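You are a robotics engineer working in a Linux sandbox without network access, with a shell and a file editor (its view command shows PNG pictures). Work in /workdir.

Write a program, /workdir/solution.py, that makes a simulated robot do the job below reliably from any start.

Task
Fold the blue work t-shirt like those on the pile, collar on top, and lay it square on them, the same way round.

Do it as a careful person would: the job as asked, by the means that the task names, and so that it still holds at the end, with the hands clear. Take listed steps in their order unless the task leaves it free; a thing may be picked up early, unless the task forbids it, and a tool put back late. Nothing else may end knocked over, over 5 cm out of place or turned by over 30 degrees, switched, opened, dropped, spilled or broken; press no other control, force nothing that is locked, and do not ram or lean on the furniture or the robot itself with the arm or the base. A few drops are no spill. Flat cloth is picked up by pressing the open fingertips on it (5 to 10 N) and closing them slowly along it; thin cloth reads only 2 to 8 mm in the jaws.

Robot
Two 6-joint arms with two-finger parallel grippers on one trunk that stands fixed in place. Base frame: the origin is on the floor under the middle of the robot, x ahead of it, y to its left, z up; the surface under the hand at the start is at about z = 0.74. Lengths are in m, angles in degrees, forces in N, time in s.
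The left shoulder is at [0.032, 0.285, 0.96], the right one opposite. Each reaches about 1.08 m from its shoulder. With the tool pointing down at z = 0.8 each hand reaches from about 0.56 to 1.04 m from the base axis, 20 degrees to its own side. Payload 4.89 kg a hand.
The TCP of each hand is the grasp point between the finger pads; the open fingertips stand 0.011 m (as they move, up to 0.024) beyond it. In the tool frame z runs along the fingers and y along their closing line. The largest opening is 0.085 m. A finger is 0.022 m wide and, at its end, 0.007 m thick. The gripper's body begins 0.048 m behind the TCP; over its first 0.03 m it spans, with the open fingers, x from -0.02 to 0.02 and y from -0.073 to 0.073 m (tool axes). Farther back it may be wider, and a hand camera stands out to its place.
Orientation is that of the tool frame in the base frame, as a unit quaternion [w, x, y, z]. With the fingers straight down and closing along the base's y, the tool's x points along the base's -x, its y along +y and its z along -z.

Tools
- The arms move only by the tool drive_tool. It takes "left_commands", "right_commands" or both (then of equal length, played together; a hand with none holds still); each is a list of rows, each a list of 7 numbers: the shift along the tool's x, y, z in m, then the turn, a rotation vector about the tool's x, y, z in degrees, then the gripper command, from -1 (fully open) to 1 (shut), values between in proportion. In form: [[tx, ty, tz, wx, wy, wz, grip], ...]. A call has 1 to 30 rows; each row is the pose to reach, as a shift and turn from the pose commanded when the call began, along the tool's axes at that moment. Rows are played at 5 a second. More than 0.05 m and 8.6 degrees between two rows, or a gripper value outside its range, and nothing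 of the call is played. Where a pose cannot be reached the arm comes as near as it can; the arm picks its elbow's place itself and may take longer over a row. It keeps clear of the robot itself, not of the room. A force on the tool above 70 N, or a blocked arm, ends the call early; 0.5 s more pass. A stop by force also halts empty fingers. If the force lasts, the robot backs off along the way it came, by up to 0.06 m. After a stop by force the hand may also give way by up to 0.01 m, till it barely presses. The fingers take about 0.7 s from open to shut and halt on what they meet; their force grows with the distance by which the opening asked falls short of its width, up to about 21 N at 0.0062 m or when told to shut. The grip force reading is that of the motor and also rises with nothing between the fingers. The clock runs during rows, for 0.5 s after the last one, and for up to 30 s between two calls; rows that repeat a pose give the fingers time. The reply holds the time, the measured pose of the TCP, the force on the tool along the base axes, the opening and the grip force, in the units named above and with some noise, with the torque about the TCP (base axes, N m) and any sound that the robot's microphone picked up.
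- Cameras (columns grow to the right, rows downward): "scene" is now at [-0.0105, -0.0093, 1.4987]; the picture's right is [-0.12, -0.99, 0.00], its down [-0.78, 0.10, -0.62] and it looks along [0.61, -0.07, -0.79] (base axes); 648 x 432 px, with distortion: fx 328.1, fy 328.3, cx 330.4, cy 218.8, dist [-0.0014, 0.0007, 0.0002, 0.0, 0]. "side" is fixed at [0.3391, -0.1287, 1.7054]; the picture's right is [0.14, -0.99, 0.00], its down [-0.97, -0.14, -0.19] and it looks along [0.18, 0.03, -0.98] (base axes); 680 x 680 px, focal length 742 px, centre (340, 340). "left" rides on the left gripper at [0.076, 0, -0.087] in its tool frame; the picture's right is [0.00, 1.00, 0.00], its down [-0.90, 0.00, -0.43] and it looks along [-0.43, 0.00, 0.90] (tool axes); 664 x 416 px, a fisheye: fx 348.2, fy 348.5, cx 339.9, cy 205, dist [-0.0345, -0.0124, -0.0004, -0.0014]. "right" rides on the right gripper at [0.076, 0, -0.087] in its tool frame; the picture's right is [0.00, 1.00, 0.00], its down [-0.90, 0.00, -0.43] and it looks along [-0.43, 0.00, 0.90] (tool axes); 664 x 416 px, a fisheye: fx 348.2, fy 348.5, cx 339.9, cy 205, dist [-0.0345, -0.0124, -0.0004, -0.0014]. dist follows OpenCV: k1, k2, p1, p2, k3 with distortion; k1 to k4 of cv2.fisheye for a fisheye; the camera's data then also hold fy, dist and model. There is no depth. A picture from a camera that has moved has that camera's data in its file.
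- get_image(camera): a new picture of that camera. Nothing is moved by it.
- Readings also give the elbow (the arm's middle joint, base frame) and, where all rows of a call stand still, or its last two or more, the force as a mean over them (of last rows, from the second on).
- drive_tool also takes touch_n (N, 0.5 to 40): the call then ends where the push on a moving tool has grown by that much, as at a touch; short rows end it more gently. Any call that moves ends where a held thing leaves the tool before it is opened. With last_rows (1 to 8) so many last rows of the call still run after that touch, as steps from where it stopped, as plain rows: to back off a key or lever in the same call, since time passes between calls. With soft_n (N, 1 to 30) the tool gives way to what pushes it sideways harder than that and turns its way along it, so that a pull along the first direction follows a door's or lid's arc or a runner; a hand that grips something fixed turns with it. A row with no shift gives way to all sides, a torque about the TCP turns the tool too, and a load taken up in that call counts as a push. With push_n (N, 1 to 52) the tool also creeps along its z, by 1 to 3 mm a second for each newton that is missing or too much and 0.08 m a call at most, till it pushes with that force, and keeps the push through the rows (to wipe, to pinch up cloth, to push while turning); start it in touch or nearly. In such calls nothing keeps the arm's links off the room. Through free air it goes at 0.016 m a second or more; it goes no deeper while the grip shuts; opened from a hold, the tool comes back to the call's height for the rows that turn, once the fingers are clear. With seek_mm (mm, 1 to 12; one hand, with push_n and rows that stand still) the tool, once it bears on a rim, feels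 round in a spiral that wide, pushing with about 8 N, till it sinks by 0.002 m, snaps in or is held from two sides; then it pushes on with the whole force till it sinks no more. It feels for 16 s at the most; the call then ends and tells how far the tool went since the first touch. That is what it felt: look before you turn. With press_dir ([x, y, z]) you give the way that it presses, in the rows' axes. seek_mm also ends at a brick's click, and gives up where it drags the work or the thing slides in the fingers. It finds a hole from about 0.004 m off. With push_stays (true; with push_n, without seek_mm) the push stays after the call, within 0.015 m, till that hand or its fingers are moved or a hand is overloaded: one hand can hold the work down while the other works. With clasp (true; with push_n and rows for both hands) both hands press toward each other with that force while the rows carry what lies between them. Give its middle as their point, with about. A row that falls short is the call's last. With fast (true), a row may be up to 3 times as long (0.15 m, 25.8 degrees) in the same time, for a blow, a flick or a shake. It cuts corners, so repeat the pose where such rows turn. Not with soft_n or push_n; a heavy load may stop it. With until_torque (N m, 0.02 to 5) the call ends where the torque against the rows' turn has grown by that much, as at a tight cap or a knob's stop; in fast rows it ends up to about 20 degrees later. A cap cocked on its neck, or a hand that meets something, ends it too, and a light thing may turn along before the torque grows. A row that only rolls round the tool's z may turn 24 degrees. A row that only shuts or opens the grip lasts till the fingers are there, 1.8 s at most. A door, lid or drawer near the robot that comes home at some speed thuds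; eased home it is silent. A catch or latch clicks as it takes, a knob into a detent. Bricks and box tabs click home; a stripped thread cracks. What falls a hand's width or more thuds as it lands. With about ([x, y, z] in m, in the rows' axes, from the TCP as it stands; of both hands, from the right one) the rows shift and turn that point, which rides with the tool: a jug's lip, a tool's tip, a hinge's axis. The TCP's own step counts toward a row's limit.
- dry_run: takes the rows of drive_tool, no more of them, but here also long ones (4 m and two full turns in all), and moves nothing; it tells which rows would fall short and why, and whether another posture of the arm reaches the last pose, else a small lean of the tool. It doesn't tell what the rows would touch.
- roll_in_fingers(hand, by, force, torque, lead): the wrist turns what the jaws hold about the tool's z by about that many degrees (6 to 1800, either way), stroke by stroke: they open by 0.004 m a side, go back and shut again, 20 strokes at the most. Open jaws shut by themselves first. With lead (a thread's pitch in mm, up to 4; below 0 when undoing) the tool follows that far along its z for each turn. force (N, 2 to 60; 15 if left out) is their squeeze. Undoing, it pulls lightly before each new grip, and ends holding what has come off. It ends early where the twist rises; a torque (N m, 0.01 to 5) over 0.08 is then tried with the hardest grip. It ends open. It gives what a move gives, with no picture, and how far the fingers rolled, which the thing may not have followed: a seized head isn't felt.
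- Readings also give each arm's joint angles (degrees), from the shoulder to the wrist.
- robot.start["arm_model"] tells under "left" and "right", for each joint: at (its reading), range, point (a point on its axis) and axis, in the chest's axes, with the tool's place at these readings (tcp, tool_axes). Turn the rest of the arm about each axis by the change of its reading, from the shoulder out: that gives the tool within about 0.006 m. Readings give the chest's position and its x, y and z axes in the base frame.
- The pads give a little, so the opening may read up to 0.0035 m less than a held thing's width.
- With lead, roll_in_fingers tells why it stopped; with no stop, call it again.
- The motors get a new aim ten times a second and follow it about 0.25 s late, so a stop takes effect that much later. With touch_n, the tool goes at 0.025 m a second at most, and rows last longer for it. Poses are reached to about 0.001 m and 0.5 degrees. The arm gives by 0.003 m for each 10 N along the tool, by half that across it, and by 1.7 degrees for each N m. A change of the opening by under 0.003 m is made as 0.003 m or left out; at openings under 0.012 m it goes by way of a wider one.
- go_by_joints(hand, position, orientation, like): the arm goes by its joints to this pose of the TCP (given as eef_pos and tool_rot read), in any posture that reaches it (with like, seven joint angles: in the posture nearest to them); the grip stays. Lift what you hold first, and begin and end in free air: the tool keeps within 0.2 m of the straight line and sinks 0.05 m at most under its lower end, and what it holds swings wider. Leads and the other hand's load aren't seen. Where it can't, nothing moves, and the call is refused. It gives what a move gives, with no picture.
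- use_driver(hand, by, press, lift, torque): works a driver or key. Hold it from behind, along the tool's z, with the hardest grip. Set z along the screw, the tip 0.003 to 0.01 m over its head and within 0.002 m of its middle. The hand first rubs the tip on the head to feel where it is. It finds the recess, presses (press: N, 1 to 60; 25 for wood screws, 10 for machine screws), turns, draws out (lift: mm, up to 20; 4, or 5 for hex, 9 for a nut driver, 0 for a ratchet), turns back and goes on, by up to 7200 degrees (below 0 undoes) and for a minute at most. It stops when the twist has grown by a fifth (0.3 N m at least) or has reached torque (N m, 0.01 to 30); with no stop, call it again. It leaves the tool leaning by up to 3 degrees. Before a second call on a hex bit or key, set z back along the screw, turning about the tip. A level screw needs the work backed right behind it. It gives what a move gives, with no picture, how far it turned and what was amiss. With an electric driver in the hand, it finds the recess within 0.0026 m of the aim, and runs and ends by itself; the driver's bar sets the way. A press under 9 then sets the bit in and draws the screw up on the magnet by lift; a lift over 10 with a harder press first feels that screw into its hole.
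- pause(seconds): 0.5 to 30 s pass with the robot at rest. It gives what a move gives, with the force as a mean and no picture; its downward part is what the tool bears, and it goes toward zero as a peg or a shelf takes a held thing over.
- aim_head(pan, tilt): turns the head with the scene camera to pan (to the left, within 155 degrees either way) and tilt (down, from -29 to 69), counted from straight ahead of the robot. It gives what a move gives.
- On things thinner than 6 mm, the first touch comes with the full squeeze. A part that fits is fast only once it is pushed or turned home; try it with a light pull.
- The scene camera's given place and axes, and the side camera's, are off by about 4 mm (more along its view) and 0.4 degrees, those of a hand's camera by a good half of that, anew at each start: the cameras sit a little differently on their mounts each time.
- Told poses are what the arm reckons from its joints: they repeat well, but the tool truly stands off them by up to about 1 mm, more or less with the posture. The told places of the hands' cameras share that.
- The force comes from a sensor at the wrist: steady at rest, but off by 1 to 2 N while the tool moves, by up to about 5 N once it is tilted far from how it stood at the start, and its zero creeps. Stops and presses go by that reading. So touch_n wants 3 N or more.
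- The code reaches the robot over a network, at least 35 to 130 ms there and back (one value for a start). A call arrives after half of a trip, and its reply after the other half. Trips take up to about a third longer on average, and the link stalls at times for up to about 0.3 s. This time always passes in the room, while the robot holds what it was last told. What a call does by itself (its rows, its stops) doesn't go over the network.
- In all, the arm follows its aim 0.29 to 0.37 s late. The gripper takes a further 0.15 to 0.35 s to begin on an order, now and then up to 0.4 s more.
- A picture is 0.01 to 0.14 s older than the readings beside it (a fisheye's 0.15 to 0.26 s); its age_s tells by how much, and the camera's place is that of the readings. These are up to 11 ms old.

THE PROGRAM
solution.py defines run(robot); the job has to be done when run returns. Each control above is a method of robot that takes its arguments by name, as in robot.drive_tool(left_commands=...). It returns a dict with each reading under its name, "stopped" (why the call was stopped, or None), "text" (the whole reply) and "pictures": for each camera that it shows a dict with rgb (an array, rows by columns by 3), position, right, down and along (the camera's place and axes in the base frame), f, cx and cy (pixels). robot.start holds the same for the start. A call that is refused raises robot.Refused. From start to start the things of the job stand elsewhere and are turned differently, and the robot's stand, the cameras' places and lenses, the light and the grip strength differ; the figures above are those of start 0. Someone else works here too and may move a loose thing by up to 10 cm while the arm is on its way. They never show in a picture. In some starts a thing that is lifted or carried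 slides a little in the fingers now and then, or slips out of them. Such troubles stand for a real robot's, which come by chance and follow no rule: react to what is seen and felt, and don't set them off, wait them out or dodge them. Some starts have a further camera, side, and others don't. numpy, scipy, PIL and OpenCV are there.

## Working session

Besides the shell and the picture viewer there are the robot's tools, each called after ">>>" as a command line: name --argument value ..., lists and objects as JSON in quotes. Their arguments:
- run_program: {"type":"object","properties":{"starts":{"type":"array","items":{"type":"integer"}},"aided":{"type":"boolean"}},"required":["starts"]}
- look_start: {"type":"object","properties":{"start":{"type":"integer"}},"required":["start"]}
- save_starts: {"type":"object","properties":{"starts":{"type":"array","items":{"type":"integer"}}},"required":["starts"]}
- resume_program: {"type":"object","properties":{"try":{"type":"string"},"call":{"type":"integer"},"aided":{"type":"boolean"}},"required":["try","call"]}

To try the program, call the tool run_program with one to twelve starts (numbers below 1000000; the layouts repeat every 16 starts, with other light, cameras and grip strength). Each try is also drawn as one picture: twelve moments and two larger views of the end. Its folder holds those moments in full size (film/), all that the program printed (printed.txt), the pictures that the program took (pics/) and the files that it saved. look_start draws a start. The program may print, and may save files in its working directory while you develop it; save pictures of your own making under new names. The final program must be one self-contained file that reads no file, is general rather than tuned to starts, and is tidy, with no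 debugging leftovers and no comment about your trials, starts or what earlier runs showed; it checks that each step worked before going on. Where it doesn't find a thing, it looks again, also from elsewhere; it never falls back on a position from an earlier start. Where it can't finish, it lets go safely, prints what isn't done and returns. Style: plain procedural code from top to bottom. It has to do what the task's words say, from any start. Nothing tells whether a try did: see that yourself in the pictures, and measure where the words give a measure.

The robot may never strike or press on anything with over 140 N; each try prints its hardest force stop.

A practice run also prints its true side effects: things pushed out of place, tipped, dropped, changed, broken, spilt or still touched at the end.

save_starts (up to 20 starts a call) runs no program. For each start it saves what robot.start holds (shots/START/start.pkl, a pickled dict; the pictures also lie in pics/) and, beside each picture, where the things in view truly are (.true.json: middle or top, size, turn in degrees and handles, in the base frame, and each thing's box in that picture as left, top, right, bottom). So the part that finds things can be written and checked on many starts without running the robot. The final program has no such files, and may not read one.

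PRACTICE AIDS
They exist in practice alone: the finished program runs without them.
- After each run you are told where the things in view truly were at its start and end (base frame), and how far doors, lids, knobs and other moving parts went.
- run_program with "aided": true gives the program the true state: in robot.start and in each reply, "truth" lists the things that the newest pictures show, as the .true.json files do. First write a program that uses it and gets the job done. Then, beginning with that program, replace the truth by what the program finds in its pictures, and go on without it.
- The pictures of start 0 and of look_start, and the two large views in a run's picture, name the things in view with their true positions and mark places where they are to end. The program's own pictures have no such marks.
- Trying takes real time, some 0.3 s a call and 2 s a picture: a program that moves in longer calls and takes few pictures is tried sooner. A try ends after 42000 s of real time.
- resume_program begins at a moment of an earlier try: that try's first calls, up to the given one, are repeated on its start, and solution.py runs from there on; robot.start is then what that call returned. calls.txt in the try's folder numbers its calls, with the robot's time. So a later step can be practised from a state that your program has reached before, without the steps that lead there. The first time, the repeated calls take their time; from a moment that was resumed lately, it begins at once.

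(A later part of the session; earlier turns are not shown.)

```bash
cd /workdir && sed -n 420,860p main.py
```

```text
def let_go(hands):
    if any(S["jaw"][h] < 0.02 for h in hands):
        set_jaws(hands, 0.045)


def withdraw(hands):
    """Open, rise clear of the cloth and go aside."""
    let_go(hands)
    travel({h: park(h) for h in hands}, 0.16, 0)


def carrying(tips, turns, toward, wish=0, floor=TABLE, banks=60, last=None):
    """Poses that bring both shut hands' held points to these places, coming from the last ones, or None.

    The tools keep these turns but for a lean toward a direction, as near the wish as reach and room allow.
    A lean to the side twists the cloth in the jaws; it comes last, and goes no farther than banks."""
    def halfway(h, p, R):
        return ((p + last[h][0]) / 2, Rotation.from_matrix([R, last[h][1]]).mean().as_matrix()) if last else (p, R)

    def gets_there(h, p, R):
        if R[2, 2] > -0.3 or not reaches(h, p, R, floor):
            return False
        way = [posture(h, *one) for one in (last[h] if last else (p, R), halfway(h, p, R), (p, R))]
        return way[1]["span"] < 0.81 and np.ptp([a["roll"] for a in way]) < 150

    toward, options = at(toward, 0), {}
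    for h in HANDS:
        if norm(tips[h] - FOOT[h]) > 1.14:
            return None
        leans = []
        for lean, bank in product(range(-60, 71, 10), range(-banks, banks + 1, 10)):
            R = turned(np.cross(UP, toward), lean) @ turned(toward, bank) @ turns[h]
            change = np.degrees(np.arccos(min(R[:, 2] @ last[h][1][:, 2], 1))) if last else 0
            p = tips[h] + BITE * UP - R[:, 2] * (fingertip(0.0) - BITE)
            leans.append((abs(lean - wish) + bank ** 2 / 2 + change / 2, p, R))
        options[h] = list(islice((o for o in sorted(leans, key=lambda o: o[0]) if gets_there(h, *o[1:])), 40))
    return best_pair(options, 0.03, halfway)


def route(start, stations):
    """Both hands' poses from the start's through stations that are given as for carrying; None if there is no way."""
    poses = [start]
    for station in stations:
        poses.append(carrying(*station, last=poses[-1]))
        if poses[-1] is None:
            return None
    return {h: [both[h] for both in poses[1:]] for h in HANDS}


def carry(stations, step=0.045, rest=0):
    """Take both hands through these stations; they have to get there and still hold the cloth."""
    ways = route({h: pose(h) for h in HANDS}, stations)
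    if ways is None:
        raise Trouble("a place is out of reach")
    if move(ways, step, rest) or not both_hold():
        raise Trouble("the cloth was lost on the way")


# ---------------------------------------------------------------- pictures

def project(pic, points):
    """The columns and rows at which a picture shows points of the room, and whether it does."""
    d = (points - np.asarray(pic["position"])).astype(np.float32)
    x, y, z = (d @ np.asarray(pic[k], np.float32) for k in ("right", "down", "along"))
    k = pic.get("dist")
    if pic.get("model") == "fisheye":
        r = np.hypot(x, y) + 1e-9
        t = np.arctan2(r, z)
        s = t * np.polyval([k[3], k[2], k[1], k[0], 1], t * t) / r
        u, v, ok = x * s, y * s, t < 0.98
    else:
        u, v = x / np.maximum(z, 0.02), y / np.maximum(z, 0.02)
        r2 = u * u + v * v
        ok = (z > 0.02) & (r2 < 4)
        if k is not None:
            s = np.polyval([k[4], k[1], k[0], 1], r2)
            u, v = (u * s + 2 * k[2] * u * v + k[3] * (r2 + 2 * u * u),
                    v * s + k[2] * (r2 + 2 * v * v) + 2 * k[3] * u * v)
    u, v = u * pic["f"] + pic["cx"], v * pic.get("fy", pic["f"]) + pic["cy"]
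    height, width = pic["rgb"].shape[:2]
    return u, v, ok & (u >= 1) & (v >= 1) & (u <= width - 2) & (v <= height - 2)


def rays(pic, u, v):
    """The directions in which pixels look."""
    x, y = (u - pic["cx"]) / pic["f"], (v - pic["cy"]) / pic.get("fy", pic["f"])
    z = np.ones_like(x)
    if pic.get("model") == "fisheye":
        k, t = pic["dist"], np.linspace(0, 1.4, 200)
        r = np.hypot(x, y) + 1e-9
        t = np.interp(r, t * np.polyval([k[3], k[2], k[1], k[0], 1], t * t), t)
        x, y, z = x / r * np.sin(t), y / r * np.sin(t), np.cos(t)
    d = np.stack([x, y, z], -1) @ np.array([pic["right"], pic["down"], pic["along"]])
    return d / norm(d, axis=-1, keepdims=True)


def behind_arms(pic, camera):
    """The pixels that show the robot's own arms."""
    height, width = pic["rgb"].shape[:2]
    d = rays(pic, *np.meshgrid(np.arange(1.5, width, 4), np.arange(1.5, height, 4))).astype(np.float32)
    hit = np.zeros(d.shape[:2], bool)
    for hand in HANDS:
        parts = limbs(hand, *pose(hand), opening(hand))
        for bead in beads(parts[:5] if hand == camera else parts):
            c = (bead[:3] - pic["position"]).astype(np.float32)
            hit |= d @ c > np.sqrt(max(c @ c - bead[3] ** 2, 0))
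    return cv2.resize(hit.astype(np.uint8), (width, height), interpolation=cv2.INTER_NEAREST)


def picture(camera, reply=None):
    """A picture with its blue cloth and the arms marked, and its tones: lightness, green over red, blue over green."""
    reply = reply or take(S["robot"].get_image(camera=camera))
    for t in reply.get("truth", []):  #dbg
        if t["name"].startswith("blue"): S["truth"] = t; note("   truth", camera, t.get("own_corners"), t.get("neck"), t.get("lies_open"), t.get("top_z"))  #dbg
    S["piletruth"] = [(t["centre"], t["yaw"] + 90) for t in reply.get("truth", []) if t["name"].startswith("folded")]  #dbg
    pic = dict(reply["pictures"][camera])
    tone = np.log(cv2.GaussianBlur(pic["rgb"].astype(np.float32), (0, 0), 0.9) + 4)
    blue, green = tone[..., 2] - tone[..., 1], tone[..., 1] - tone[..., 0]
    cloth = ((blue - 0.6 * green > 0.08) & (blue > 0.11)).astype(np.uint8)
    cloth = cv2.morphologyEx(cloth, cv2.MORPH_OPEN, np.ones((3, 3), np.uint8))
    pic["cloth"] = ndimage.binary_fill_holes(cloth).astype(np.uint8)
    pic["arms"] = behind_arms(pic, camera)
    pic["tone"] = np.stack([tone[..., 1], green, blue], -1)
    S["pk"] = S.get("pk", 0) + 1; pickle.dump({"now": {k: v for k, v in S["now"].items() if k not in ("pictures", "truth", "text")}, "camera": camera, "pile": S["pile"], "bench": S["bench"], "truth": S.get("truth"), "pos": pic["position"], "piletruth": S.get("piletruth"), "pic": {**reply["pictures"][camera], "rgb": cv2.imencode(".png", pic["rgb"])[1]}}, open(f"p{S['pk']:03d}_{camera}.pkl", "wb")); note("   pic", S["pk"], camera); S["dbgpic"] = pic  #dbg
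    return pic


def head_picture(point):
    """A picture by the head as it looks at a point."""
    d = np.asarray(point, float) - HEAD
    pan, tilt = bearing(d), float(np.clip(np.degrees(np.arctan2(-d[2], np.hypot(d[0], d[1]))), -25, 68))
    if S["gaze"] is None or norm(S["gaze"] - [pan, tilt]) > 4:
        take(S["robot"].aim_head(pan=pan, tilt=tilt))
        S["gaze"] = np.array([pan, tilt])
    return picture("scene")


def lookup(pic, points):
    """For a sheet of points in the room: where the picture shows cloth, where it shows anything, and the tones."""
    u, v, ok = project(pic, points)
    u, v = u.astype(np.float32), v.astype(np.float32)
    seen = ok & (cv2.remap(pic["arms"] * 255, u, v, cv2.INTER_LINEAR) == 0)
    cloth = seen & (cv2.remap(pic["cloth"] * 255, u, v, cv2.INTER_LINEAR) > 127)
    return cloth, seen, cv2.remap(pic["tone"], u, v, cv2.INTER_LINEAR)


def blobs(mask, least):
    """The filled patches of a mask with at least so many cells, largest first."""
    labels, count = ndimage.label(ndimage.binary_fill_holes(mask))
    sizes = np.bincount(labels.ravel(), minlength=count + 1)
    return [labels == k for k in np.argsort(-sizes) if k and sizes[k] >= least]


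def grown(mask, cells):
    return cv2.dilate(mask.astype(np.uint8), cv2.getStructuringElement(cv2.MORPH_ELLIPSE, (2 * cells + 1,) * 2)) > 0


def cell_of(xy):
    cell = np.round((np.asarray(xy)[:2] - GRID[0, 0]) / CELL).astype(int)
    return tuple(np.clip(cell, 0, np.array(GRID.shape[:2]) - 1))


def print_on(cloth, seen, tone):
    """The cells of the light print within a patch of cloth."""
    inner = ~grown(~cloth, 3) & seen
    return inner & (tone[..., 0] > np.median(tone[..., 0][cloth]) + 0.55)


def outline(patch):
    """Evenly spaced points round a patch of cells."""
    contours = cv2.findContours(patch.astype(np.uint8), cv2.RETR_EXTERNAL, cv2.CHAIN_APPROX_NONE)[0]
    contour = max(contours, key=len)[:, 0]
    points = ndimage.gaussian_filter1d(GRID[contour[:, 1], contour[:, 0]], 1.0, axis=0, mode="wrap")
    return along_line(np.concatenate([points, points[:1]]), 0.004)[:-1]


def bends(edge):
    """The angle by which an outline turns at each point, positive at outer corners."""
    before, after = edge - np.roll(edge, 5, 0), np.roll(edge, -5, 0) - edge
    return np.degrees(np.arctan2(before[:, 0] * after[:, 1] - before[:, 1] * after[:, 0], (before * after).sum(1)))


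def edge_scan(pic, starts, way, z=TABLE + 0.004, reach=0.2):
    """Where lines from these points along way leave the cloth; lines that the picture does not settle are dropped."""
    steps = np.arange(0, reach + 0.03, 0.001)
    cloth, seen, _ = lookup(pic, level(starts[:, None] + steps[:, None] * way, z))
    bare = ndimage.minimum_filter1d(~cloth, 31, axis=1, origin=-15)
    bare &= ndimage.minimum_filter1d(seen, 11, axis=1, origin=-5)
    ends = bare.argmax(1)
    good = bare.any(1) & (ends > 3) & cloth[np.arange(len(starts)), ends - 2]
    return (starts + steps[ends, None] * way)[good]


def edge_line(points, way):
    """A straight line through most of these points, running along way: (point, direction)."""
    if len(points) < 4:
        raise Trouble("an edge of the cloth is not in sight")
    s, d = points @ way, points @ leftward(way)
    i, j = np.triu_indices(len(s), len(s) // 3)
    slope = np.median((d[j] - d[i]) / (s[j] - s[i]))
    return way * s.mean() + leftward(way) * np.median(d - slope * (s - s.mean())), unit(way + slope * leftward(way))


# ---------------------------------------------------------------- the bench and what is on it

def bench_edges(pic, seed):
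    """Keep the first long, straight colour edges in each direction from a point on the bench."""
    cloth, seen, tone = lookup(pic, level(GRID, TABLE))
    tone = cv2.GaussianBlur(tone * np.float32([1, 4, 2]), (0, 0), 1)
    tone[grown(cloth | ~seen, 7)] = np.nan
    i, j = cell_of(seed)
    bands = tone[:, max(j - 100, 0):j + 100], tone[max(i - 50, 0):i + 130].transpose(1, 0, 2)
    for name, axis, way in (("front", 0, -1), ("back", 0, 1), ("right", 1, -1), ("left", 1, 1)):
        jumps = norm(bands[axis][6:] - bands[axis][:-6], axis=-1)
        strong = np.nan_to_num(jumps) > 0.22
        valid = np.isfinite(jumps).sum(1)
        edge = (valid > 30) & (strong.sum(1) > np.maximum(0.6 * valid, 0 if name == "left" else 50))
        order = np.arange((i, j)[axis], len(jumps)) if way > 0 else np.arange((i, j)[axis] - 6, -1, -1)
        blind = np.cumsum(valid[order] <= 30) * CELL
        found = order[edge[order] & (blind < 0.03)]
        if len(found):
            value = GRID[0, 0, axis] + (found[0] + 3 + 2 * way) * CELL
            S["bench"][name] = (min if way > 0 else max)(value, S["bench"].get(name, value))


def pile_fit(patch, views):
    """The pile's fit; the yellow of the print lies toward the collar from the white."""
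    def print_seen(view):
        return print_on(patch, *view[1:]).sum() if (view[1] & patch).sum() > 0.7 * patch.sum() else 0

    middle, axis = box_of(GRID[patch])[:2]
    _, seen, tone = max(views, key=print_seen)
    light = print_on(patch, seen, tone)
    if light.sum() < 20:
        return None
    blue = tone[..., 2][light]
    lead = -np.mean((blue - blue.mean()) * (GRID[light] @ axis))
    note("lead", lead, light.sum())  #dbg
    return np.array([*middle, bearing(axis * np.sign(lead))])


def survey():
    """Find the bench's edges, the pile and the loose shirt; returns the place of the shirt."""
    start = S["robot"].start
    pics = [picture(camera, start) for camera in ("scene", "left", "right") if camera in start["pictures"]]
    scenes = pics[:1]
    ways = {"left": [park("left")], "right": [(*spot("right", [0.5, -0.3, 1.2]), 0.045)]}
    for attempt in range(6):
        move(ways)
        scenes += [head_picture([0.7, y, TABLE]) for y in (0.4, -0.35)]
        pics += scenes[-2:] + [picture("right")]
        views = [lookup(pic, level(GRID, TABLE + 0.02)) for pic in pics]
        seen = np.any([v[1] for v in views], 0)
        cloth = seen & np.all([v[0] | ~v[1] for v in views], 0)
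        found = blobs(cloth, 0.004 / CELL ** 2)
        whole = [b for b in found if (grown(b, 3) & ~seen).sum() < 60 and b.sum() * CELL ** 2 > 0.02]
        fill = [b.sum() * CELL ** 2 / np.prod(box_of(GRID[b])[2:]) for b in whole]
        note("survey", [(np.round(GRID[b].mean(0), 3).tolist(), round(b.sum() * CELL ** 2, 3)) for b in found], np.array(fill))  #dbg
        if len(whole) >= 2 and max(fill) > 0.85:
            S["pile"] = pile_fit(whole.pop(int(np.argmax(fill))), views)
            heap = GRID[whole[0]].mean(0)
            for pic in scenes:
                bench_edges(pic, heap)
            note("pile", S["pile"], "bench", {k: round(float(v), 3) for k, v in S["bench"].items()})  #dbg
            if S["pile"] is not None and {"front", "back", "left"} <= set(S["bench"]):
                return heap
        unseen = [grown(b, 3) & ~seen for b in found]
        unseen = [GRID[u].mean(0) for u in unseen if u.sum() >= 60]
        goal = unseen[0] if unseen else np.array([0.55, (-0.6, 0.0)[attempt % 2]])
        ways = {"right": [spot("right", at(goal + [0.05, 0], 1.15))],
                "left": [spot("left", [0.55, (0.3, 0.7)[attempt % 2], 1.1])]}
        if attempt == 2:
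            pics = []
    raise Trouble("the shirt, the pile and the bench were not all found")


def left_end(pile):
    return placed([FOLDED_WIDTH / 2, 0], pile)[1] + FOLDED_LENGTH / 2 * abs(heading(pile[2])[1])


def work_y(span):
    """Where along the bench something so wide lies clear of the pile and best in reach of both hands."""
    return float(max(min(0.0, S["bench"]["left"] - 0.1 - span / 2), left_end(S["pile"]) + 0.04 + span / 2))


def work_x():
    """How far ahead both hands work best on a shirt with its sides folded in."""
    return max(S["bench"]["front"] + FOLDED_WIDTH / 2 + 0.025, 0.61)


def on_pile(xy):
    """The places on the bench that the pile covers or hides from the head."""
    d, axis = xy - S["pile"][:2], heading(S["pile"][2])
    along, across = np.abs(d @ axis - 0.03), np.abs(d @ leftward(axis) + 0.02)
    return (along < FOLDED_LENGTH / 2 + 0.06) & (across < FOLDED_WIDTH / 2 + 0.05)


def on_bench(xy):
    """The places on the bench, or just beside it, where the loose shirt may show."""
    bench, x, y = S["bench"], xy[..., 0], xy[..., 1]
    return (x > bench["front"] - 0.1) & (x < bench["back"] + 0.2) & (y < bench["left"] + 0.05) & ~on_pile(xy)


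def shirt_in(pic):
    """The shirt's patch on the bench (or None), the cells that the picture shows, and their tones."""
    cloth, seen, tone = lookup(pic, level(GRID, TABLE + 0.004))
    free = on_bench(GRID)
    found = blobs(cloth & free, 0.004 / CELL ** 2)
    return (found[0] if found else None), seen & free, tone


def see_shirt():
    """The shirt's patch on the bench as the head sees it, and the cells that it sees."""
    for aside in (0.0, 0.4, -0.4):
        shirt, seen, _ = shirt_in(head_picture(at(S["shirt"] + [0, aside], TABLE)))
        if shirt is not None:
            S["shirt"] = GRID[shirt].mean(0)
            return shirt, seen
    S["may be on pile"] = True
    raise Trouble("the shirt is not in sight")


# ---------------------------------------------------------------- taking hold of cloth

def touching(xy, R, width, up):
    """The TCP's place when the lowest point of the fingertips is so far above the bench at xy."""
    return at(xy, TABLE + up + 0.011 * abs(R[2, 0])) - R[:, 2] * fingertip(width)


def toward_other(places):
    """For two hands at work close together, the way from each to the other; else nothing."""
    near = len(places) == 2 and norm(places["left"] - places["right"]) < 0.3
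    return {h: unit(places[OTHER[h]] - places[h])[:2] if near else np.zeros(2) for h in places}


def grasps(hand, xy, yaw, leeway, either_way=True):
    """The options (cost, place, turn) to put both fingertips on the bench at xy, the jaws closing about across yaw."""
    pan, found = bearing(xy - FOOT[hand][:2]), []
    pan = pan + np.clip(wrap(yaw_of(pose(hand)[1]) - pan), -45, 45) if either_way else yaw
    for turn, tilt in product(range(-leeway, leeway + 1, 15), range(-40, 41, 10)):
        R = down(pan + wrap(yaw + turn - pan, 180), tilt)
        supported = xy[0] - 0.03 * abs(R[0, 1]) > S["bench"]["front"] + 0.005
        if supported and all(reaches(hand, touching(xy, R, 0.04, up), R) for up in (0, 0.12)):
            found.append((abs(turn) + 1.2 * abs(tilt), touching(xy, R, 0.04, 0.03), R))
    return found


def grasp_goals(targets, leeway, way=None, yaw=None):
    """Places and turns of the tools for the targets (point, inward) at which the arms keep apart, or None."""
    least_x = S["bench"]["front"] + (0.018 if way is None else 0.037)
    places = {h: np.maximum(target[0], [least_x, -np.inf]) for h, target in targets.items()}
    options = {h: [(0, *pose(h))] for h in HANDS}
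    for h, inner in toward_other(places).items():
        if way is None:
            options[h] = grasps(h, places[h] + 0.018 * inner, bearing(targets[h][1]), leeway)
        else:
            options[h] = grasps(h, places[h], bearing(way) + 90 if yaw is None else yaw, leeway, yaw is None)
    poses = best_pair(options, 0.045, lambda h, p, R: (p + 0.09 * UP * (h in targets), R))
    return poses and {h: (places[h], poses[h][1]) for h in targets}


def hover(goals, width):
    """Bring open hands above their goals (place, turn); returns why they stopped, if they did."""
    return travel({h: (touching(xy, R, width, 0.12), R, width) for h, (xy, R) in goals.items()})


def pinch(goals, width, inner, raised=0.0):
    """Press the open fingertips on the cloth and close them along it; a hand's finger on its inner side stays put."""
    if move({h: [(touching(xy, R, width, up + raised), R, width) for up in (0.04, 0.008, 0.002, -0.001)]
             for h, (xy, R) in goals.items()}):
        return
    paths = {h: [] for h in goals}
    for s in (0.75, 0.5, 0.25, 0.0, 0.0) if any(inner[h].any() for h in goals) else (0.6, 0.0):
        for h, (xy, R) in goals.items():
            place = touching(xy + inner[h] * width * (1 - s) / 2, R, s * width, raised - 0.001 * (s > 0))
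            paths[h].append((place, R, s * width))
    if play(paths):
        set_jaws(goals, 0.0)


def close_look(hand, point, inward, radius):
    """Where the hand's camera finds a target that was seen from afar: (point, inward) or None."""
    pic = picture(hand)
    if radius:
        steps = np.arange(-0.12, 0.12, 0.0015)
        area = point + np.stack(np.meshgrid(steps, steps, indexing="ij"), -1)
        near = (norm(area - point, axis=-1) < radius + 0.02) & (area[..., 0] > S["bench"]["front"])
        found = blobs(lookup(pic, level(area, TABLE + 0.004))[0] & near, 150)
        if found:
            points = area[found[0]]
            end = farthest(points, -inward, 0.004)
            if norm(end - point) < radius:
                return end, unit(points[norm(points - end, axis=1) < 0.035].mean(0) - end)
        if radius < ANY_TIP:
            return None
    ends = edge_scan(pic, placed_row([-0.012, 0.06], [0.012, 0.06], [*point, bearing(inward)], 7), -inward, reach=0.11)
    return (np.median(ends, 0), inward) if len(ends) > 2 else None


def take_hold(targets, leeway=90, width=0.04, inset=0.014, way=None, yaw=None, least=0.0):
    """Pinch with each hand its target, at least so thick; returns whether that worked.

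    A target is a point of the outline, the direction into the cloth, and a search radius for a corner or 0 for an
    edge. The jaws close along the edge, or along a given way into the cloth, which makes the pinch a hinge."""
    for deeper in (0.0, 0.004, 0.008):
        goals = grasp_goals(targets, leeway, way, yaw)
        if not goals:
            note("no grasp", targets)  #dbg
            return False
        let_go(targets)
        if hover(goals, max(width, 0.045)):
            return False
        found = {h: close_look(h, *target) for h, target in targets.items()}
        for h in targets: note("target", h, *targets[h], "->", *(found[h] or ()))  #dbg
        if not all(found.values()):
            return False
        for h, (point, inward) in found.items():
            depth = inset + 0.004 * (targets[h][2] > 0) if way is None else inset / max(inward @ way, 0.7)
            found[h] = (point + inward * (depth + deeper), inward)
        goals = grasp_goals(found, leeway, way, yaw)
        if not goals:
            return False
        pinch(goals, width, toward_other({h: goals[h][0] for h in goals}) if way is None else dict.fromkeys(goals, way))
        targets = {h: target for h, target in targets.items() if not holds(h) or opening(h) < least}
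        if not targets:
            return True
    return False


def set_free(way, width, sweep, sink=0.0, floor=TABLE):
    """Let go of a hinge: the fingers behind stay put as they open, then all sweep the cloth's end flat and rise."""
    tips, turns = {h: fingertips(h) for h in HANDS}, in_hand()[1]
    for length in sweep * np.array([1, 0.85, 0.7, 0.5]):
        places = {h: tips[h] + at(way * (width / 2 + length), 0) for h in HANDS}
        ends = carrying(places, turns, way, floor=floor, last={h: pose(h) for h in HANDS})
        if ends:
            break
    else:
        raise Trouble("there is no room to let go")
    note("sweep", length, *[f"{h} {turns[h][:, 2].round(2)} {ends[h][1][:, 2].round(2)}" for h in HANDS])  #dbg
```

```bash
cd /workdir && sed -n 860,1260p main.py
```

```text
    note("sweep", length, *[f"{h} {turns[h][:, 2].round(2)} {ends[h][1][:, 2].round(2)}" for h in HANDS])  #dbg

    def finger(h, R, opened, on, up):
        place = tips[h] + at(way * (opened / 2 + on), up + opened / 2 * abs(R[2, 1]))
        return place - R[:, 2] * fingertip(opened), R, opened

    move({h: [finger(h, turns[h], s * width, 0, 0) for s in (0.5, 1, 1)]
          + [finger(h, ends[h][1], width, length, up) for up in (-sink, 0.012, 0.05)] for h in HANDS}, step=0.015)


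def look_along(fit, places):
    """Let go, and take the hands' pictures from above these places of the shirt, looking toward its collar."""
    let_go(places)
    travel({h: (*spot(h, at(placed(place, fit), TABLE + 0.27), fit[2] + 180), 0.085) for h, place in places.items()})
    return {h: picture(h) for h in places}


# ---------------------------------------------------------------- opening the shirt up

def hanging(hands):
    """How far the shirt hangs below the hands; None where they have lost it."""
    top = np.mean([pose(h)[0] for h in hands], 0)
    pic = head_picture(top - UP * 0.3)
    ys = [pose(h)[0][1] for h in hands]
    y, depth = np.meshgrid(np.arange(min(ys) - 0.13, max(ys) + 0.13, 0.004), np.arange(0, top[2] - TABLE + 0.05, 0.004))
    sheet = np.stack([np.full_like(y, top[0]), y, top[2] - depth], -1)
    sight = sheet - pic["position"]
    behind = pic["position"] + sight * (TABLE - pic["position"][2]) / np.minimum(sight[..., 2:], -0.01)
    found = blobs(lookup(pic, sheet)[0] & ~on_pile(behind[..., :2]), 300)
    if not found or not all(holds(h) for h in hands):
        return None
    note("hanging", float(depth[found[0]].max()), 0, max(ys) - min(ys))  #dbg
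    return float(depth[found[0]].max())


def see_heap():
    """The shirt's patch and the cells in sight, from a hand above it where one has a good view."""
    shirt, seen = see_shirt()
    above = at(S["shirt"] - [0.08, 0], TABLE + 0.3)
    for hand in ("right", "left"):
        R = leaned(hand, above, down(), 20)
        if R is not None:
            move({hand: [(above, R, 0.085)], OTHER[hand]: [park(OTHER[hand])]}, step=0.08, rest=1)
            close, in_sight, _ = shirt_in(picture(hand))
            if close is not None and (close & shirt).sum() > 0.6 * shirt.sum():
                return close, in_sight
            break
    return shirt, seen


def first_grip():
    """Take a pointed lobe of the heap that has not been tried; returns whether that worked."""
    shirt, seen = see_heap()
    edge = outline(shirt)
    bend, blind, middle = bends(edge), grown(~seen, 4), box_of(edge)[0]
    tips = np.flatnonzero(bend >= ndimage.maximum_filter1d(bend, 11, mode="wrap"))
    for k in sorted(tips, key=lambda k: abs(wrap(bearing(edge[k] - middle) + 130)) + max(0, 60 - bend[k])):
        if blind[cell_of(edge[k])] or any(norm(edge[k] - p) < 0.03 for p in S["lobes"]):
            continue
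        inward = leftward(unit(edge[(k + 6) % len(edge)] - edge[k - 6]))
        for hand in ("right", "left"):
            if grasps(hand, edge[k], bearing(inward), 90):
                if norm(pose(OTHER[hand])[0] - park(OTHER[hand])[0]) > 0.05:
                    withdraw([OTHER[hand]])
                S["lobes"].append(edge[k])
                return take_hold({hand: (edge[k], inward, 0.02 if bend[k] > 40 else 0)})
    S["lobes"] = []
    return False


def second_grip(hand):
    """Let the shirt hang from one hand, trail its lowest tip on the bench and take that with the other.

    Returns a length that the cloth between the hands has at least, or None."""
    free, side = OTHER[hand], OUT[hand]
    x, y = max(S["bench"]["front"] + 0.14, 0.55), min(work_y(0.6), 0.22) + 0.08 * (hand == "right")
    p = pose(hand)[0]
    let_go([free])
    move({hand: [spot(hand, at(p, max(p[2], 1.0)))] + [spot(hand, [x, y + 0.1 * side, z]) for z in (1.3, 1.56)],
          free: [spot(free, at(pose(free)[0], 1.05)), park(free), park(free)]}, step=0.08, rest=2)
    depth = hanging([hand])
    if depth is None:
        return None
    S["shirt"], way = np.array([x, y]), [spot(hand, [x, y - 0.03 * side, TABLE + depth + 0.04])]
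    inward = np.array([0, side])
    for aside, lower in ((0.3, 0.22), (0.36, 0.36)):
        move({hand: way + [spot(hand, [x, y + aside * side, TABLE + max(depth - lower, 0.15)])]}, step=0.06)
        way = []
        cloth = lookup(head_picture([x, y, TABLE]), level(GRID, TABLE + 0.004))[0]
        found = blobs(cloth & on_bench(GRID) & (np.abs(GRID[..., 0] - x) < 0.2), 0.002 / CELL ** 2)
        if found and take_hold({free: (farthest(GRID[np.any(found, 0)], -inward), inward, ANY_TIP)}):
            S["newer"] = free
            return min(depth - 0.08, norm(pose("left")[0] - pose("right")[0]) + 0.15)
        withdraw([free])
    return None


def lift_and_stretch(span, yaws, drop, known):
    """Raise both hands before the head, the right one lower by drop, and draw the cloth between them taut.

    Where its length is known, the force tells what little is missing; else the hands feel their way apart."""
    x, y = max(S["bench"]["front"] + 0.14, 0.5), min(work_y(span), 0.3)
    height = max(1.1, *(pose(h)[0][2] for h in HANDS))
    ways, widest = {}, {}
    for h in HANDS:
        p, R = pose(h)
        goal = np.array([x, y + OUT[h] * span / 2, 1.4 + OUT[h] * drop / 2])
        end = spot(h, [x, y + OUT[h] * 0.42, goal[2]], yaws[h])
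        lean = max((end[1], spot(h, goal, yaws[h])[1]), key=lambda turn: turn[2, 2])
        middle = spot(h, at(p + (goal - p) * [0.5, 0.7, 0], height), yaws[h] + wrap(yaw_of(R) - yaws[h]) / 2)
        ways[h], widest[h] = [middle, (goal, lean)], [(end[0], lean)]
    move(ways, step=0.07, rest=3 if known else 1)
    if both_hold() and not known:
        move(widest, step=0.02, touch_n=4.0)
    wider = 0.0
    while both_hold() and known and wider < 0.05 and tension() < 2.0:
        wider += min((2.8 - tension()) / 80, 0.026 - wider / 3)
        move({h: [(way[1][0] + [0, OUT[h] * wider / 2, 0], way[1][1])] for h, way in ways.items()}, step=0.01, rest=1)
    return both_hold()


def lay_start():
    """How far ahead a hanging shirt begins its way onto the bench."""
    return max(S["bench"]["front"] - 0.08, 0.27)


def farthest_reach(y, height, yaws):
    """How far ahead both hands can hold the cloth at these places along the bench."""
    x = S["bench"]["back"] - 0.08
    while x > 0.6 and any(leaned(h, [x, y[h], TABLE + height], down(yaws[h]), 60) is None for h in HANDS):
        x -= 0.01
    return x


def lay_end(depth):
    """Lower the lower part of the hanging shirt on the bench and trail it some way, so that its end lies open."""
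    span = pose("left")[0][1] - pose("right")[0][1] - 0.015
    middle = work_y(max(span + 0.06, 0.66))
    y = {h: middle + OUT[h] * span / 2 for h in HANDS}
    end = max(S["bench"]["front"] + 0.09, 0.42)
    far = min(farthest_reach(y, 0.25, dict.fromkeys(HANDS, 0.0)), end + depth - 0.05)
    height = float(np.clip(1.15 * depth - 0.92 * (far - end), 0.07, 0.4))
    stations = np.linspace([lay_start(), depth + 0.03], [far, height], 4)
    move({h: [spot(h, [x, y[h], TABLE + up]) for x, up in stations] for h in HANDS}, step=0.06)
    S["shirt"] = np.array([end + 0.15, middle])


def hem_corners(shirt, seen, depth):
    """The two corners of the laid shirt's near end, if that is straight and wide enough to be the hem.

    The side below the newer hold lies open; the other may be tucked under, which will do for the left one."""
    points = GRID[shirt]
    points = points[points[:, 0] < points[:, 0].min() + 0.17]
    left, right = (farthest(points, heading(a), 0.004) for a in (135, -135))
    along, width = unit(right - left), norm(right - left)
    edge = (outline(shirt) - left) @ np.array([along, leftward(along)]).T
    edge = edge[(edge[:, 0] > 0.03) & (edge[:, 0] < width - 0.03) & (edge[:, 1] < 0.1)]
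    if len(edge) < 10 or not 0.31 < width < 0.51 or depth < 0.46:
        return None
    rough = np.abs(edge[:, 1] - np.polyval(np.polyfit(*edge.T, 2), edge[:, 0])).max()
    note("hem?", width, rough, np.abs(edge[:, 1]).max(), along, S["newer"], grown(~seen, 4)[cell_of(left)])  #dbg
    if rough > 0.013 or np.abs(edge[:, 1]).max() > 0.056 or abs(along[0]) > 0.34:
        return None
    if width < 0.43 and grown(~seen, 4)[cell_of(left)]:
        return right - along * min(width + 0.09, 0.44), right
    return (left, right) if width > 0.43 or (S["newer"] == "right" and depth > 0.51) else None


def next_grip(shirt, hem):
    """Take the near end of the laid shirt: both corners where it is the hem, else its tip.

    Returns a length that the cloth between the hands has at least, or None."""
    tip = farthest(GRID[shirt], heading(180))
    choices = [{h: (tip, heading(0), ANY_TIP)} for h in (OTHER[S["newer"]], S["newer"])]
    if hem:
        choices.insert(0, {"left": (hem[0], heading(-45), ANY_TIP), "right": (hem[1], heading(45), 0.06)})
    topview("hem" if hem else "tip", S["dbgpic"], hem or [tip])  #dbg
    targets = next((c for c in choices if grasp_goals(c, 90)), None)
    if targets is None or not take_hold(targets):
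        withdraw([h for h in HANDS if not holds(h)] or [S["newer"]])
        return None
    S["newer"] = next(iter(targets))
    line = pose("left")[0] - pose("right")[0]
    return np.hypot(line[1], abs(line[0]) + abs(line[2])) - (0.0 if len(targets) == 2 else 0.07)


def hem_to_side(shirt):
    """With the shirt laid collar first from its hem, move the left hand to the shoulder below the right."""
    edge = outline(shirt)
    peak = farthest(edge, heading(-168), 0.002)
    shoulder = edge[(np.abs(norm(edge - peak, axis=1) - 0.085) + (edge[:, 1] > peak[1])).argmin()]
    topview("collar", S["dbgpic"], [peak, shoulder])  #dbg
    if shoulder[0] - peak[0] > 0.07 or not 0.07 < peak[1] - pose("right")[0][1] < 0.26:
        note("no shoulder", peak, shoulder)  #dbg
        return False
    x = max(pose("right")[0][0] - 0.13, shoulder[0] + 0.27)
    move({h: [spot(h, [x, pose(h)[0][1] - 0.01 * OUT[h], TABLE + 0.08])] for h in HANDS}, step=0.06)
    let_go(["left"])
    move({"right": [spot("right", pose("right")[0] + [-0.02, -0.1, 0.03])],
          "left": [spot("left", pose("left")[0] + [-0.06, 0, 0.08])]}, step=0.06)
    return take_hold({"left": (shoulder, leftward(unit(shoulder - peak)), 0)}, 60)


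def find_side():
    """Pass the shirt from hold to hold till the right hand has a corner of the hem and the left its shoulder."""
    span = hem = None
    while time_left() > 0:
        if span is None or not both_hold():
            if not any(holds(h) for h in HANDS) and not first_grip():
                withdraw(HANDS)
                continue
            hem, span = None, second_grip("left" if holds("left") else "right")
        depth = span and lift_and_stretch(span, dict.fromkeys(HANDS, 0.0), 0.0, known=False) and hanging(HANDS)
        span = None
        if not depth:
            continue
        width = pose("left")[0][1] - pose("right")[0][1]
        by_hem = hem and depth > 0.55 and 0.3 < width < 0.53
        lay_end(depth)
        shirt, seen = see_shirt()
        hem = hem_corners(shirt, seen, depth)
        by_hem = by_hem or (not hem and depth > 0.66 and 0.39 < width < 0.53)
        if by_hem and both_hold() and hem_to_side(shirt):
            return
        if both_hold():
            span = next_grip(shirt, hem)
    raise Trouble("the shirt could not be opened up")


# ---------------------------------------------------------------- laying it flat

def top_edge(across):
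    """How far below the shirt's top its upper edge runs, so far from the middle."""
    return float(np.interp(abs(across), *PATTERN[:6].T))


def sleeve_end(fit):
    """Where the upper edge of the near sleeve should end, or leave the bench."""
    across = min(SLEEVE_TIP[0], placed([0, SLEEVE_TIP[1]], fit)[0] - S["bench"]["front"] - 0.008)
    return placed([-across, top_edge(across)], fit)


def match_collar(shirt, seen, guess):
    """The fit, near a guess, at which the collar and the near shoulder lie on the outline, and how far they are off."""
    edge = (shirt ^ grown(shirt, 1)) & ~grown(~seen, 1)
    depth = (ndimage.distance_transform_edt(~edge) * np.where(shirt, 1, -1) - 0.5) * CELL
    line = along_line(np.concatenate([PATTERN[5:0:-1] * [-1, 1], PATTERN[:6]]), 0.008)
    line = line[(line[:, 0] > -0.2) & (line[:, 0] < 0.06)]
    points, wanted = np.concatenate([line, line + [0, 0.012]]), np.repeat([0, 0.011], len(line))
    best = np.array(guess, float)
    for reach, step, turn in ((0.11, 0.005, 4.0), (0.006, 0.001, 0.5)):
        shifts = np.stack(np.meshgrid(*[np.arange(-reach, reach + 1e-6, step)] * 2), -1).reshape(-1, 2)
        found = []
        for angle in best[2] + turn * np.arange(-8, 9):
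            cells = (placed(points, [*best[:2], angle]) + shifts[:, None] - GRID[0, 0]) / CELL
            depths = ndimage.map_coordinates(depth, cells.transpose(2, 0, 1), order=1, cval=-1)
            miss = np.minimum(np.abs(depths - wanted), 0.01).mean(1)
            found.append((miss.min(), *(best[:2] + shifts[miss.argmin()]), angle))
        error, *best = min(found)
    return np.array(best), error


def lay_side(depth, yaws, beyond):
    """Lay the shirt that hangs by a side with its collar to the left, that side folded over on top; returns its fit.

    The right hand holds the hem so far beyond the side's fold. The shirt is trailed a little toward its
    collar, which keeps the free corner of the hem from curling."""
    span = norm(fingertips("left") - fingertips("right")) - 0.002
    drop = fingertips("left")[2] - fingertips("right")[2]
    top = max(max(left_end(S["pile"]) + 0.11, LEFT_HAND_LEAST_Y) + LENGTH, S["least collar y"])
    y, x0 = {"left": top - 0.03, "right": top - 0.03 - span}, lay_start()
    fold = max(x0 + 0.14, S["bench"]["front"] + 0.03) + SLEEVE_TIP[0] + SIDE_FOLD
    fold = min(fold, farthest_reach(y, 0.035, yaws) - beyond / 2)
    ways = {}
    for h, extra in (("left", 0.0), ("right", beyond)):
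        first = [x0, y[h] - 0.14 * (fold - x0), depth + 0.03 + OUT[h] * drop / 2]
        path = [*np.linspace(first, [fold + extra - 0.012, y[h] - OUT[h] * 0.002, 0.04], 4),
                [fold, y[h] - OUT[h] * 0.006, max(0.7 * extra, 0.02)], [fold - extra, y[h] - OUT[h] * 0.011, 0.012]]
        poses = [spot(h, np.add(p, [0, 0, TABLE + 0.012]), yaws[h]) for p in path]
        ways[h] = [(p - R[:, 2] * fingertip(0.0) - 0.012 * UP, R) for p, R in poses]
    move({h: way[:4] for h, way in ways.items()}, step=0.06)
    move({h: way[4:] for h, way in ways.items()}, step=0.03)
    S["shirt"] = np.array([fold - SIDE_FOLD, top - LENGTH / 2])
    return np.array([fold - SIDE_FOLD, top, -90.0])


def inspect_side(guess):
    """Let go and look at a shirt laid with its collar to the left.

    Gives its fit, the near corner of the hem, the near sleeve's tip, points of the far fold, whether the print shows,
    and how far it is from lying open (rough) and from lying ready to be folded (uneven), 1 being what will just do."""
    pics = look_along(guess, {"left": [-0.08, 0.19], "right": [-0.08, 0.72]})
    top, seen, tone = shirt_in(pics["left"])
    bottom = shirt_in(pics["right"])[0]
    if top is None or bottom is None:
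        raise Trouble("the shirt did not come to lie open")
    fit, error = match_collar(top, seen, guess)
    corner = farthest(GRID[bottom], heading(guess[2] - 45), 0.004)
    tip = farthest(GRID[top & (GRID[..., 0] > S["bench"]["front"] + 0.008)], heading(guess[2] - 95), 0.004)
    face_up = (print_on(top, seen, tone) & (norm(GRID - placed([0, 0.19], fit), axis=-1) < 0.11)).sum() > 30
    fit[2] = bearing(corner - fit[:2]) + np.degrees(np.arctan2(HALF_BODY, LENGTH))
    inward = heading(fit[2] + 90)
    far = np.concatenate([edge_scan(pics[h], placed_row([0.05, a], [0.05, b], fit, 16), inward)
                          for h, a, b in (("left", 0.07, 0.3), ("right", 0.52, 0.65))])
    skew = abs(norm(corner - fit[:2]) - np.hypot(HALF_BODY, LENGTH))
    rough = max((error - 0.0025) / 0.0012, skew / 0.04, norm(tip - sleeve_end(fit)) / 0.075,
                abs(wrap(fit[2] - guess[2])) / 10)
    uneven = max(rough, skew / 0.02, np.abs((far - fit[:2]) @ inward - SIDE_FOLD).max(initial=0) / NEAT)
    note("side", fit, "guess", guess, "faults", np.array([max((error - 0.0025) / 0.0012, 0), (norm(corner - fit[:2]) - np.hypot(HALF_BODY, LENGTH)) / 0.04, norm(tip - sleeve_end(fit)) / 0.075, wrap(fit[2] - guess[2]) / 10, np.abs((far - fit[:2]) @ inward - SIDE_FOLD).max(initial=0) / NEAT]), "face", face_up, error)  #dbg
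    topview("rough" if rough > 1 else "front" if face_up else "flat", pics["left"], [corner, tip], [placed(np.concatenate([PATTERN[::-1] * [-1, 1], PATTERN]), fit)], other=pics["right"])  #dbg
    return {"fit": fit, "corner": corner, "tip": tip, "far": far, "face up": face_up, "rough": rough, "uneven": uneven}


def spread_out():
    """Bring the shirt to lie flat, print down, collar to the left and the far side folded in; returns how it lies.

    Lifting it by the near side and laying it again turns it over and smooths it. From where it lies flat
    with the print up, it is lifted by the line of that side's fold."""
    flap = HALF_BODY - 0.012 - SIDE_FOLD
    while True:
        find_side()
        span, beyond = LENGTH - 0.06, flap
        yaws = {"left": np.clip(wrap(yaw_of(pose("left")[1]) - 90), -150, 90), "right": -100.0}
        for roughest in (2.3, 1.6, 1.5, 1.5, 1.5, 1.5):
            depth = lift_and_stretch(span, yaws, 0.1 - beyond, known=True) and hanging(HANDS)
            if not depth:
                break
            lie = inspect_side(lay_side(depth, yaws, beyond))
            if not lie["face up"] and not beyond and lie["uneven"] < 1:
                return lie
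            if lie["rough"] > roughest:
                withdraw(HANDS)
                take_hold({"left": (lie["tip"], heading(0), ANY_TIP)})
                break
            fit = lie["fit"]
            if lie["face up"] and lie["rough"] < 1:
                beyond, across = 0.0, SIDE_FOLD - 0.005
                hem = (placed([-SIDE_FOLD - 0.004, LENGTH], fit), -heading(fit[2]), 0)
            else:
                beyond, across = flap, SIDE_FOLD + 0.008
                hem = (lie["corner"], heading(fit[2] + 135), 0.04)
            shoulder = (placed([-across, top_edge(across)], fit), heading(fit[2] - 20), 0)
            if not take_hold({"left": shoulder, "right": hem}, 45):
                break
            span = norm(fingertips("left") - fingertips("right"))
            yaws = {h: yaw_of(pose(h)[1]) for h in HANDS}


# ---------------------------------------------------------------- folding

def long_edge(pic, fit, side):
    """The far (1) or near (-1) edge of the shirt."""
    toward = heading(fit[2])
    starts = placed_row([0.06 * side, 0.08], [0.06 * side, 0.6], fit, 40)
    return edge_line(edge_scan(pic, starts, side * leftward(toward), TABLE + 0.006), toward)


def fold_near_side(lie):
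    """Draw the shirt nearer by its sleeve and hem corner and fold them over onto the back; returns the strip's fit."""
    fit, inward = lie["fit"], heading(lie["fit"][2] + 90)
    far = edge_line(lie["far"], heading(fit[2]))
    targets = {"left": (lie["tip"], inward, 0.06), "right": (lie["corner"], heading(fit[2] + 135), 0.04)}
    if not take_hold(targets, 15, width=0.03, inset=0.02, way=inward):
        raise Trouble("the near side could not be taken")
    starts, turns = in_hand()
    slack = sleeve_end(fit) - lie["tip"]
    starts["left"] += unit(slack) * max(norm(slack) - 0.012, 0)
    note("slack", slack)  #dbg
    flap = {h: (crossing(far, (starts[h], inward)) - starts[h]) @ inward - STRIP for h in HANDS}
    pull = max(placed([0, 0.3], fit)[0] - work_x(), 0.03)
    starts = {h: starts[h] - inward * pull + leftward(inward) * OUT[h] * 0.006 for h in HANDS}
    carry([({h: at(starts[h] + inward * pull * s, TABLE + 0.012) for h in HANDS}, turns, inward) for s in (0.9, 0.0)],
          step=0.03)
    fit = np.array([*(fit[:2] - inward * pull), fit[2]])
    middle = at(placed([0, 0.3], fit), TABLE)
    far, toward = long_edge(head_picture(middle), fit, 1)
    inward = leftward(toward)
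    note("far fold", far, bearing(toward), "fit", fit, "flap", *flap.values())  #dbg

    def swung(angle, short, up):
        on, high = 1 - np.cos(np.radians(angle)), 0.6 * np.sin(np.radians(angle))
        tips = {h: at(starts[h] + inward * (flap[h] * on - short[h] * angle / 180), TABLE + up + flap[h] * high)
                for h in HANDS}
        return tips, turns, inward, angle / 6

    short = {"left": 0.05, "right": 0.035}
    carry([swung(angle, short, 0.012 + 0.01 * angle / 180) for angle in (40, 75, 110, 145, 180)], step=0.03)
    near = long_edge(head_picture(middle), fit, -1)
    for h in HANDS:
        too_wide = (far - crossing(near, (starts[h], inward))) @ inward - STRIP
        short[h] -= np.clip(2 * too_wide, 0, 0.085)
    note("near fold", near[0], bearing(near[1]), "short", *short.values())  #dbg
    carry([swung(180, short, 0.015)], step=0.02)
    set_free(inward, 0.03, 0.04)
    return np.array([*(far - inward * STRIP / 2 + toward * ((fit[:2] - far) @ toward)), bearing(toward)])


def inspect_strip(guess):
    """The fit and the length of the shirt with its sides folded in, and how far across its hem ends on either side."""
    pics = look_along(guess, {"left": [0, 0.16], "right": [0, 0.65]})
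    topview("strip", pics["right"], other=pics["left"])  #dbg
```

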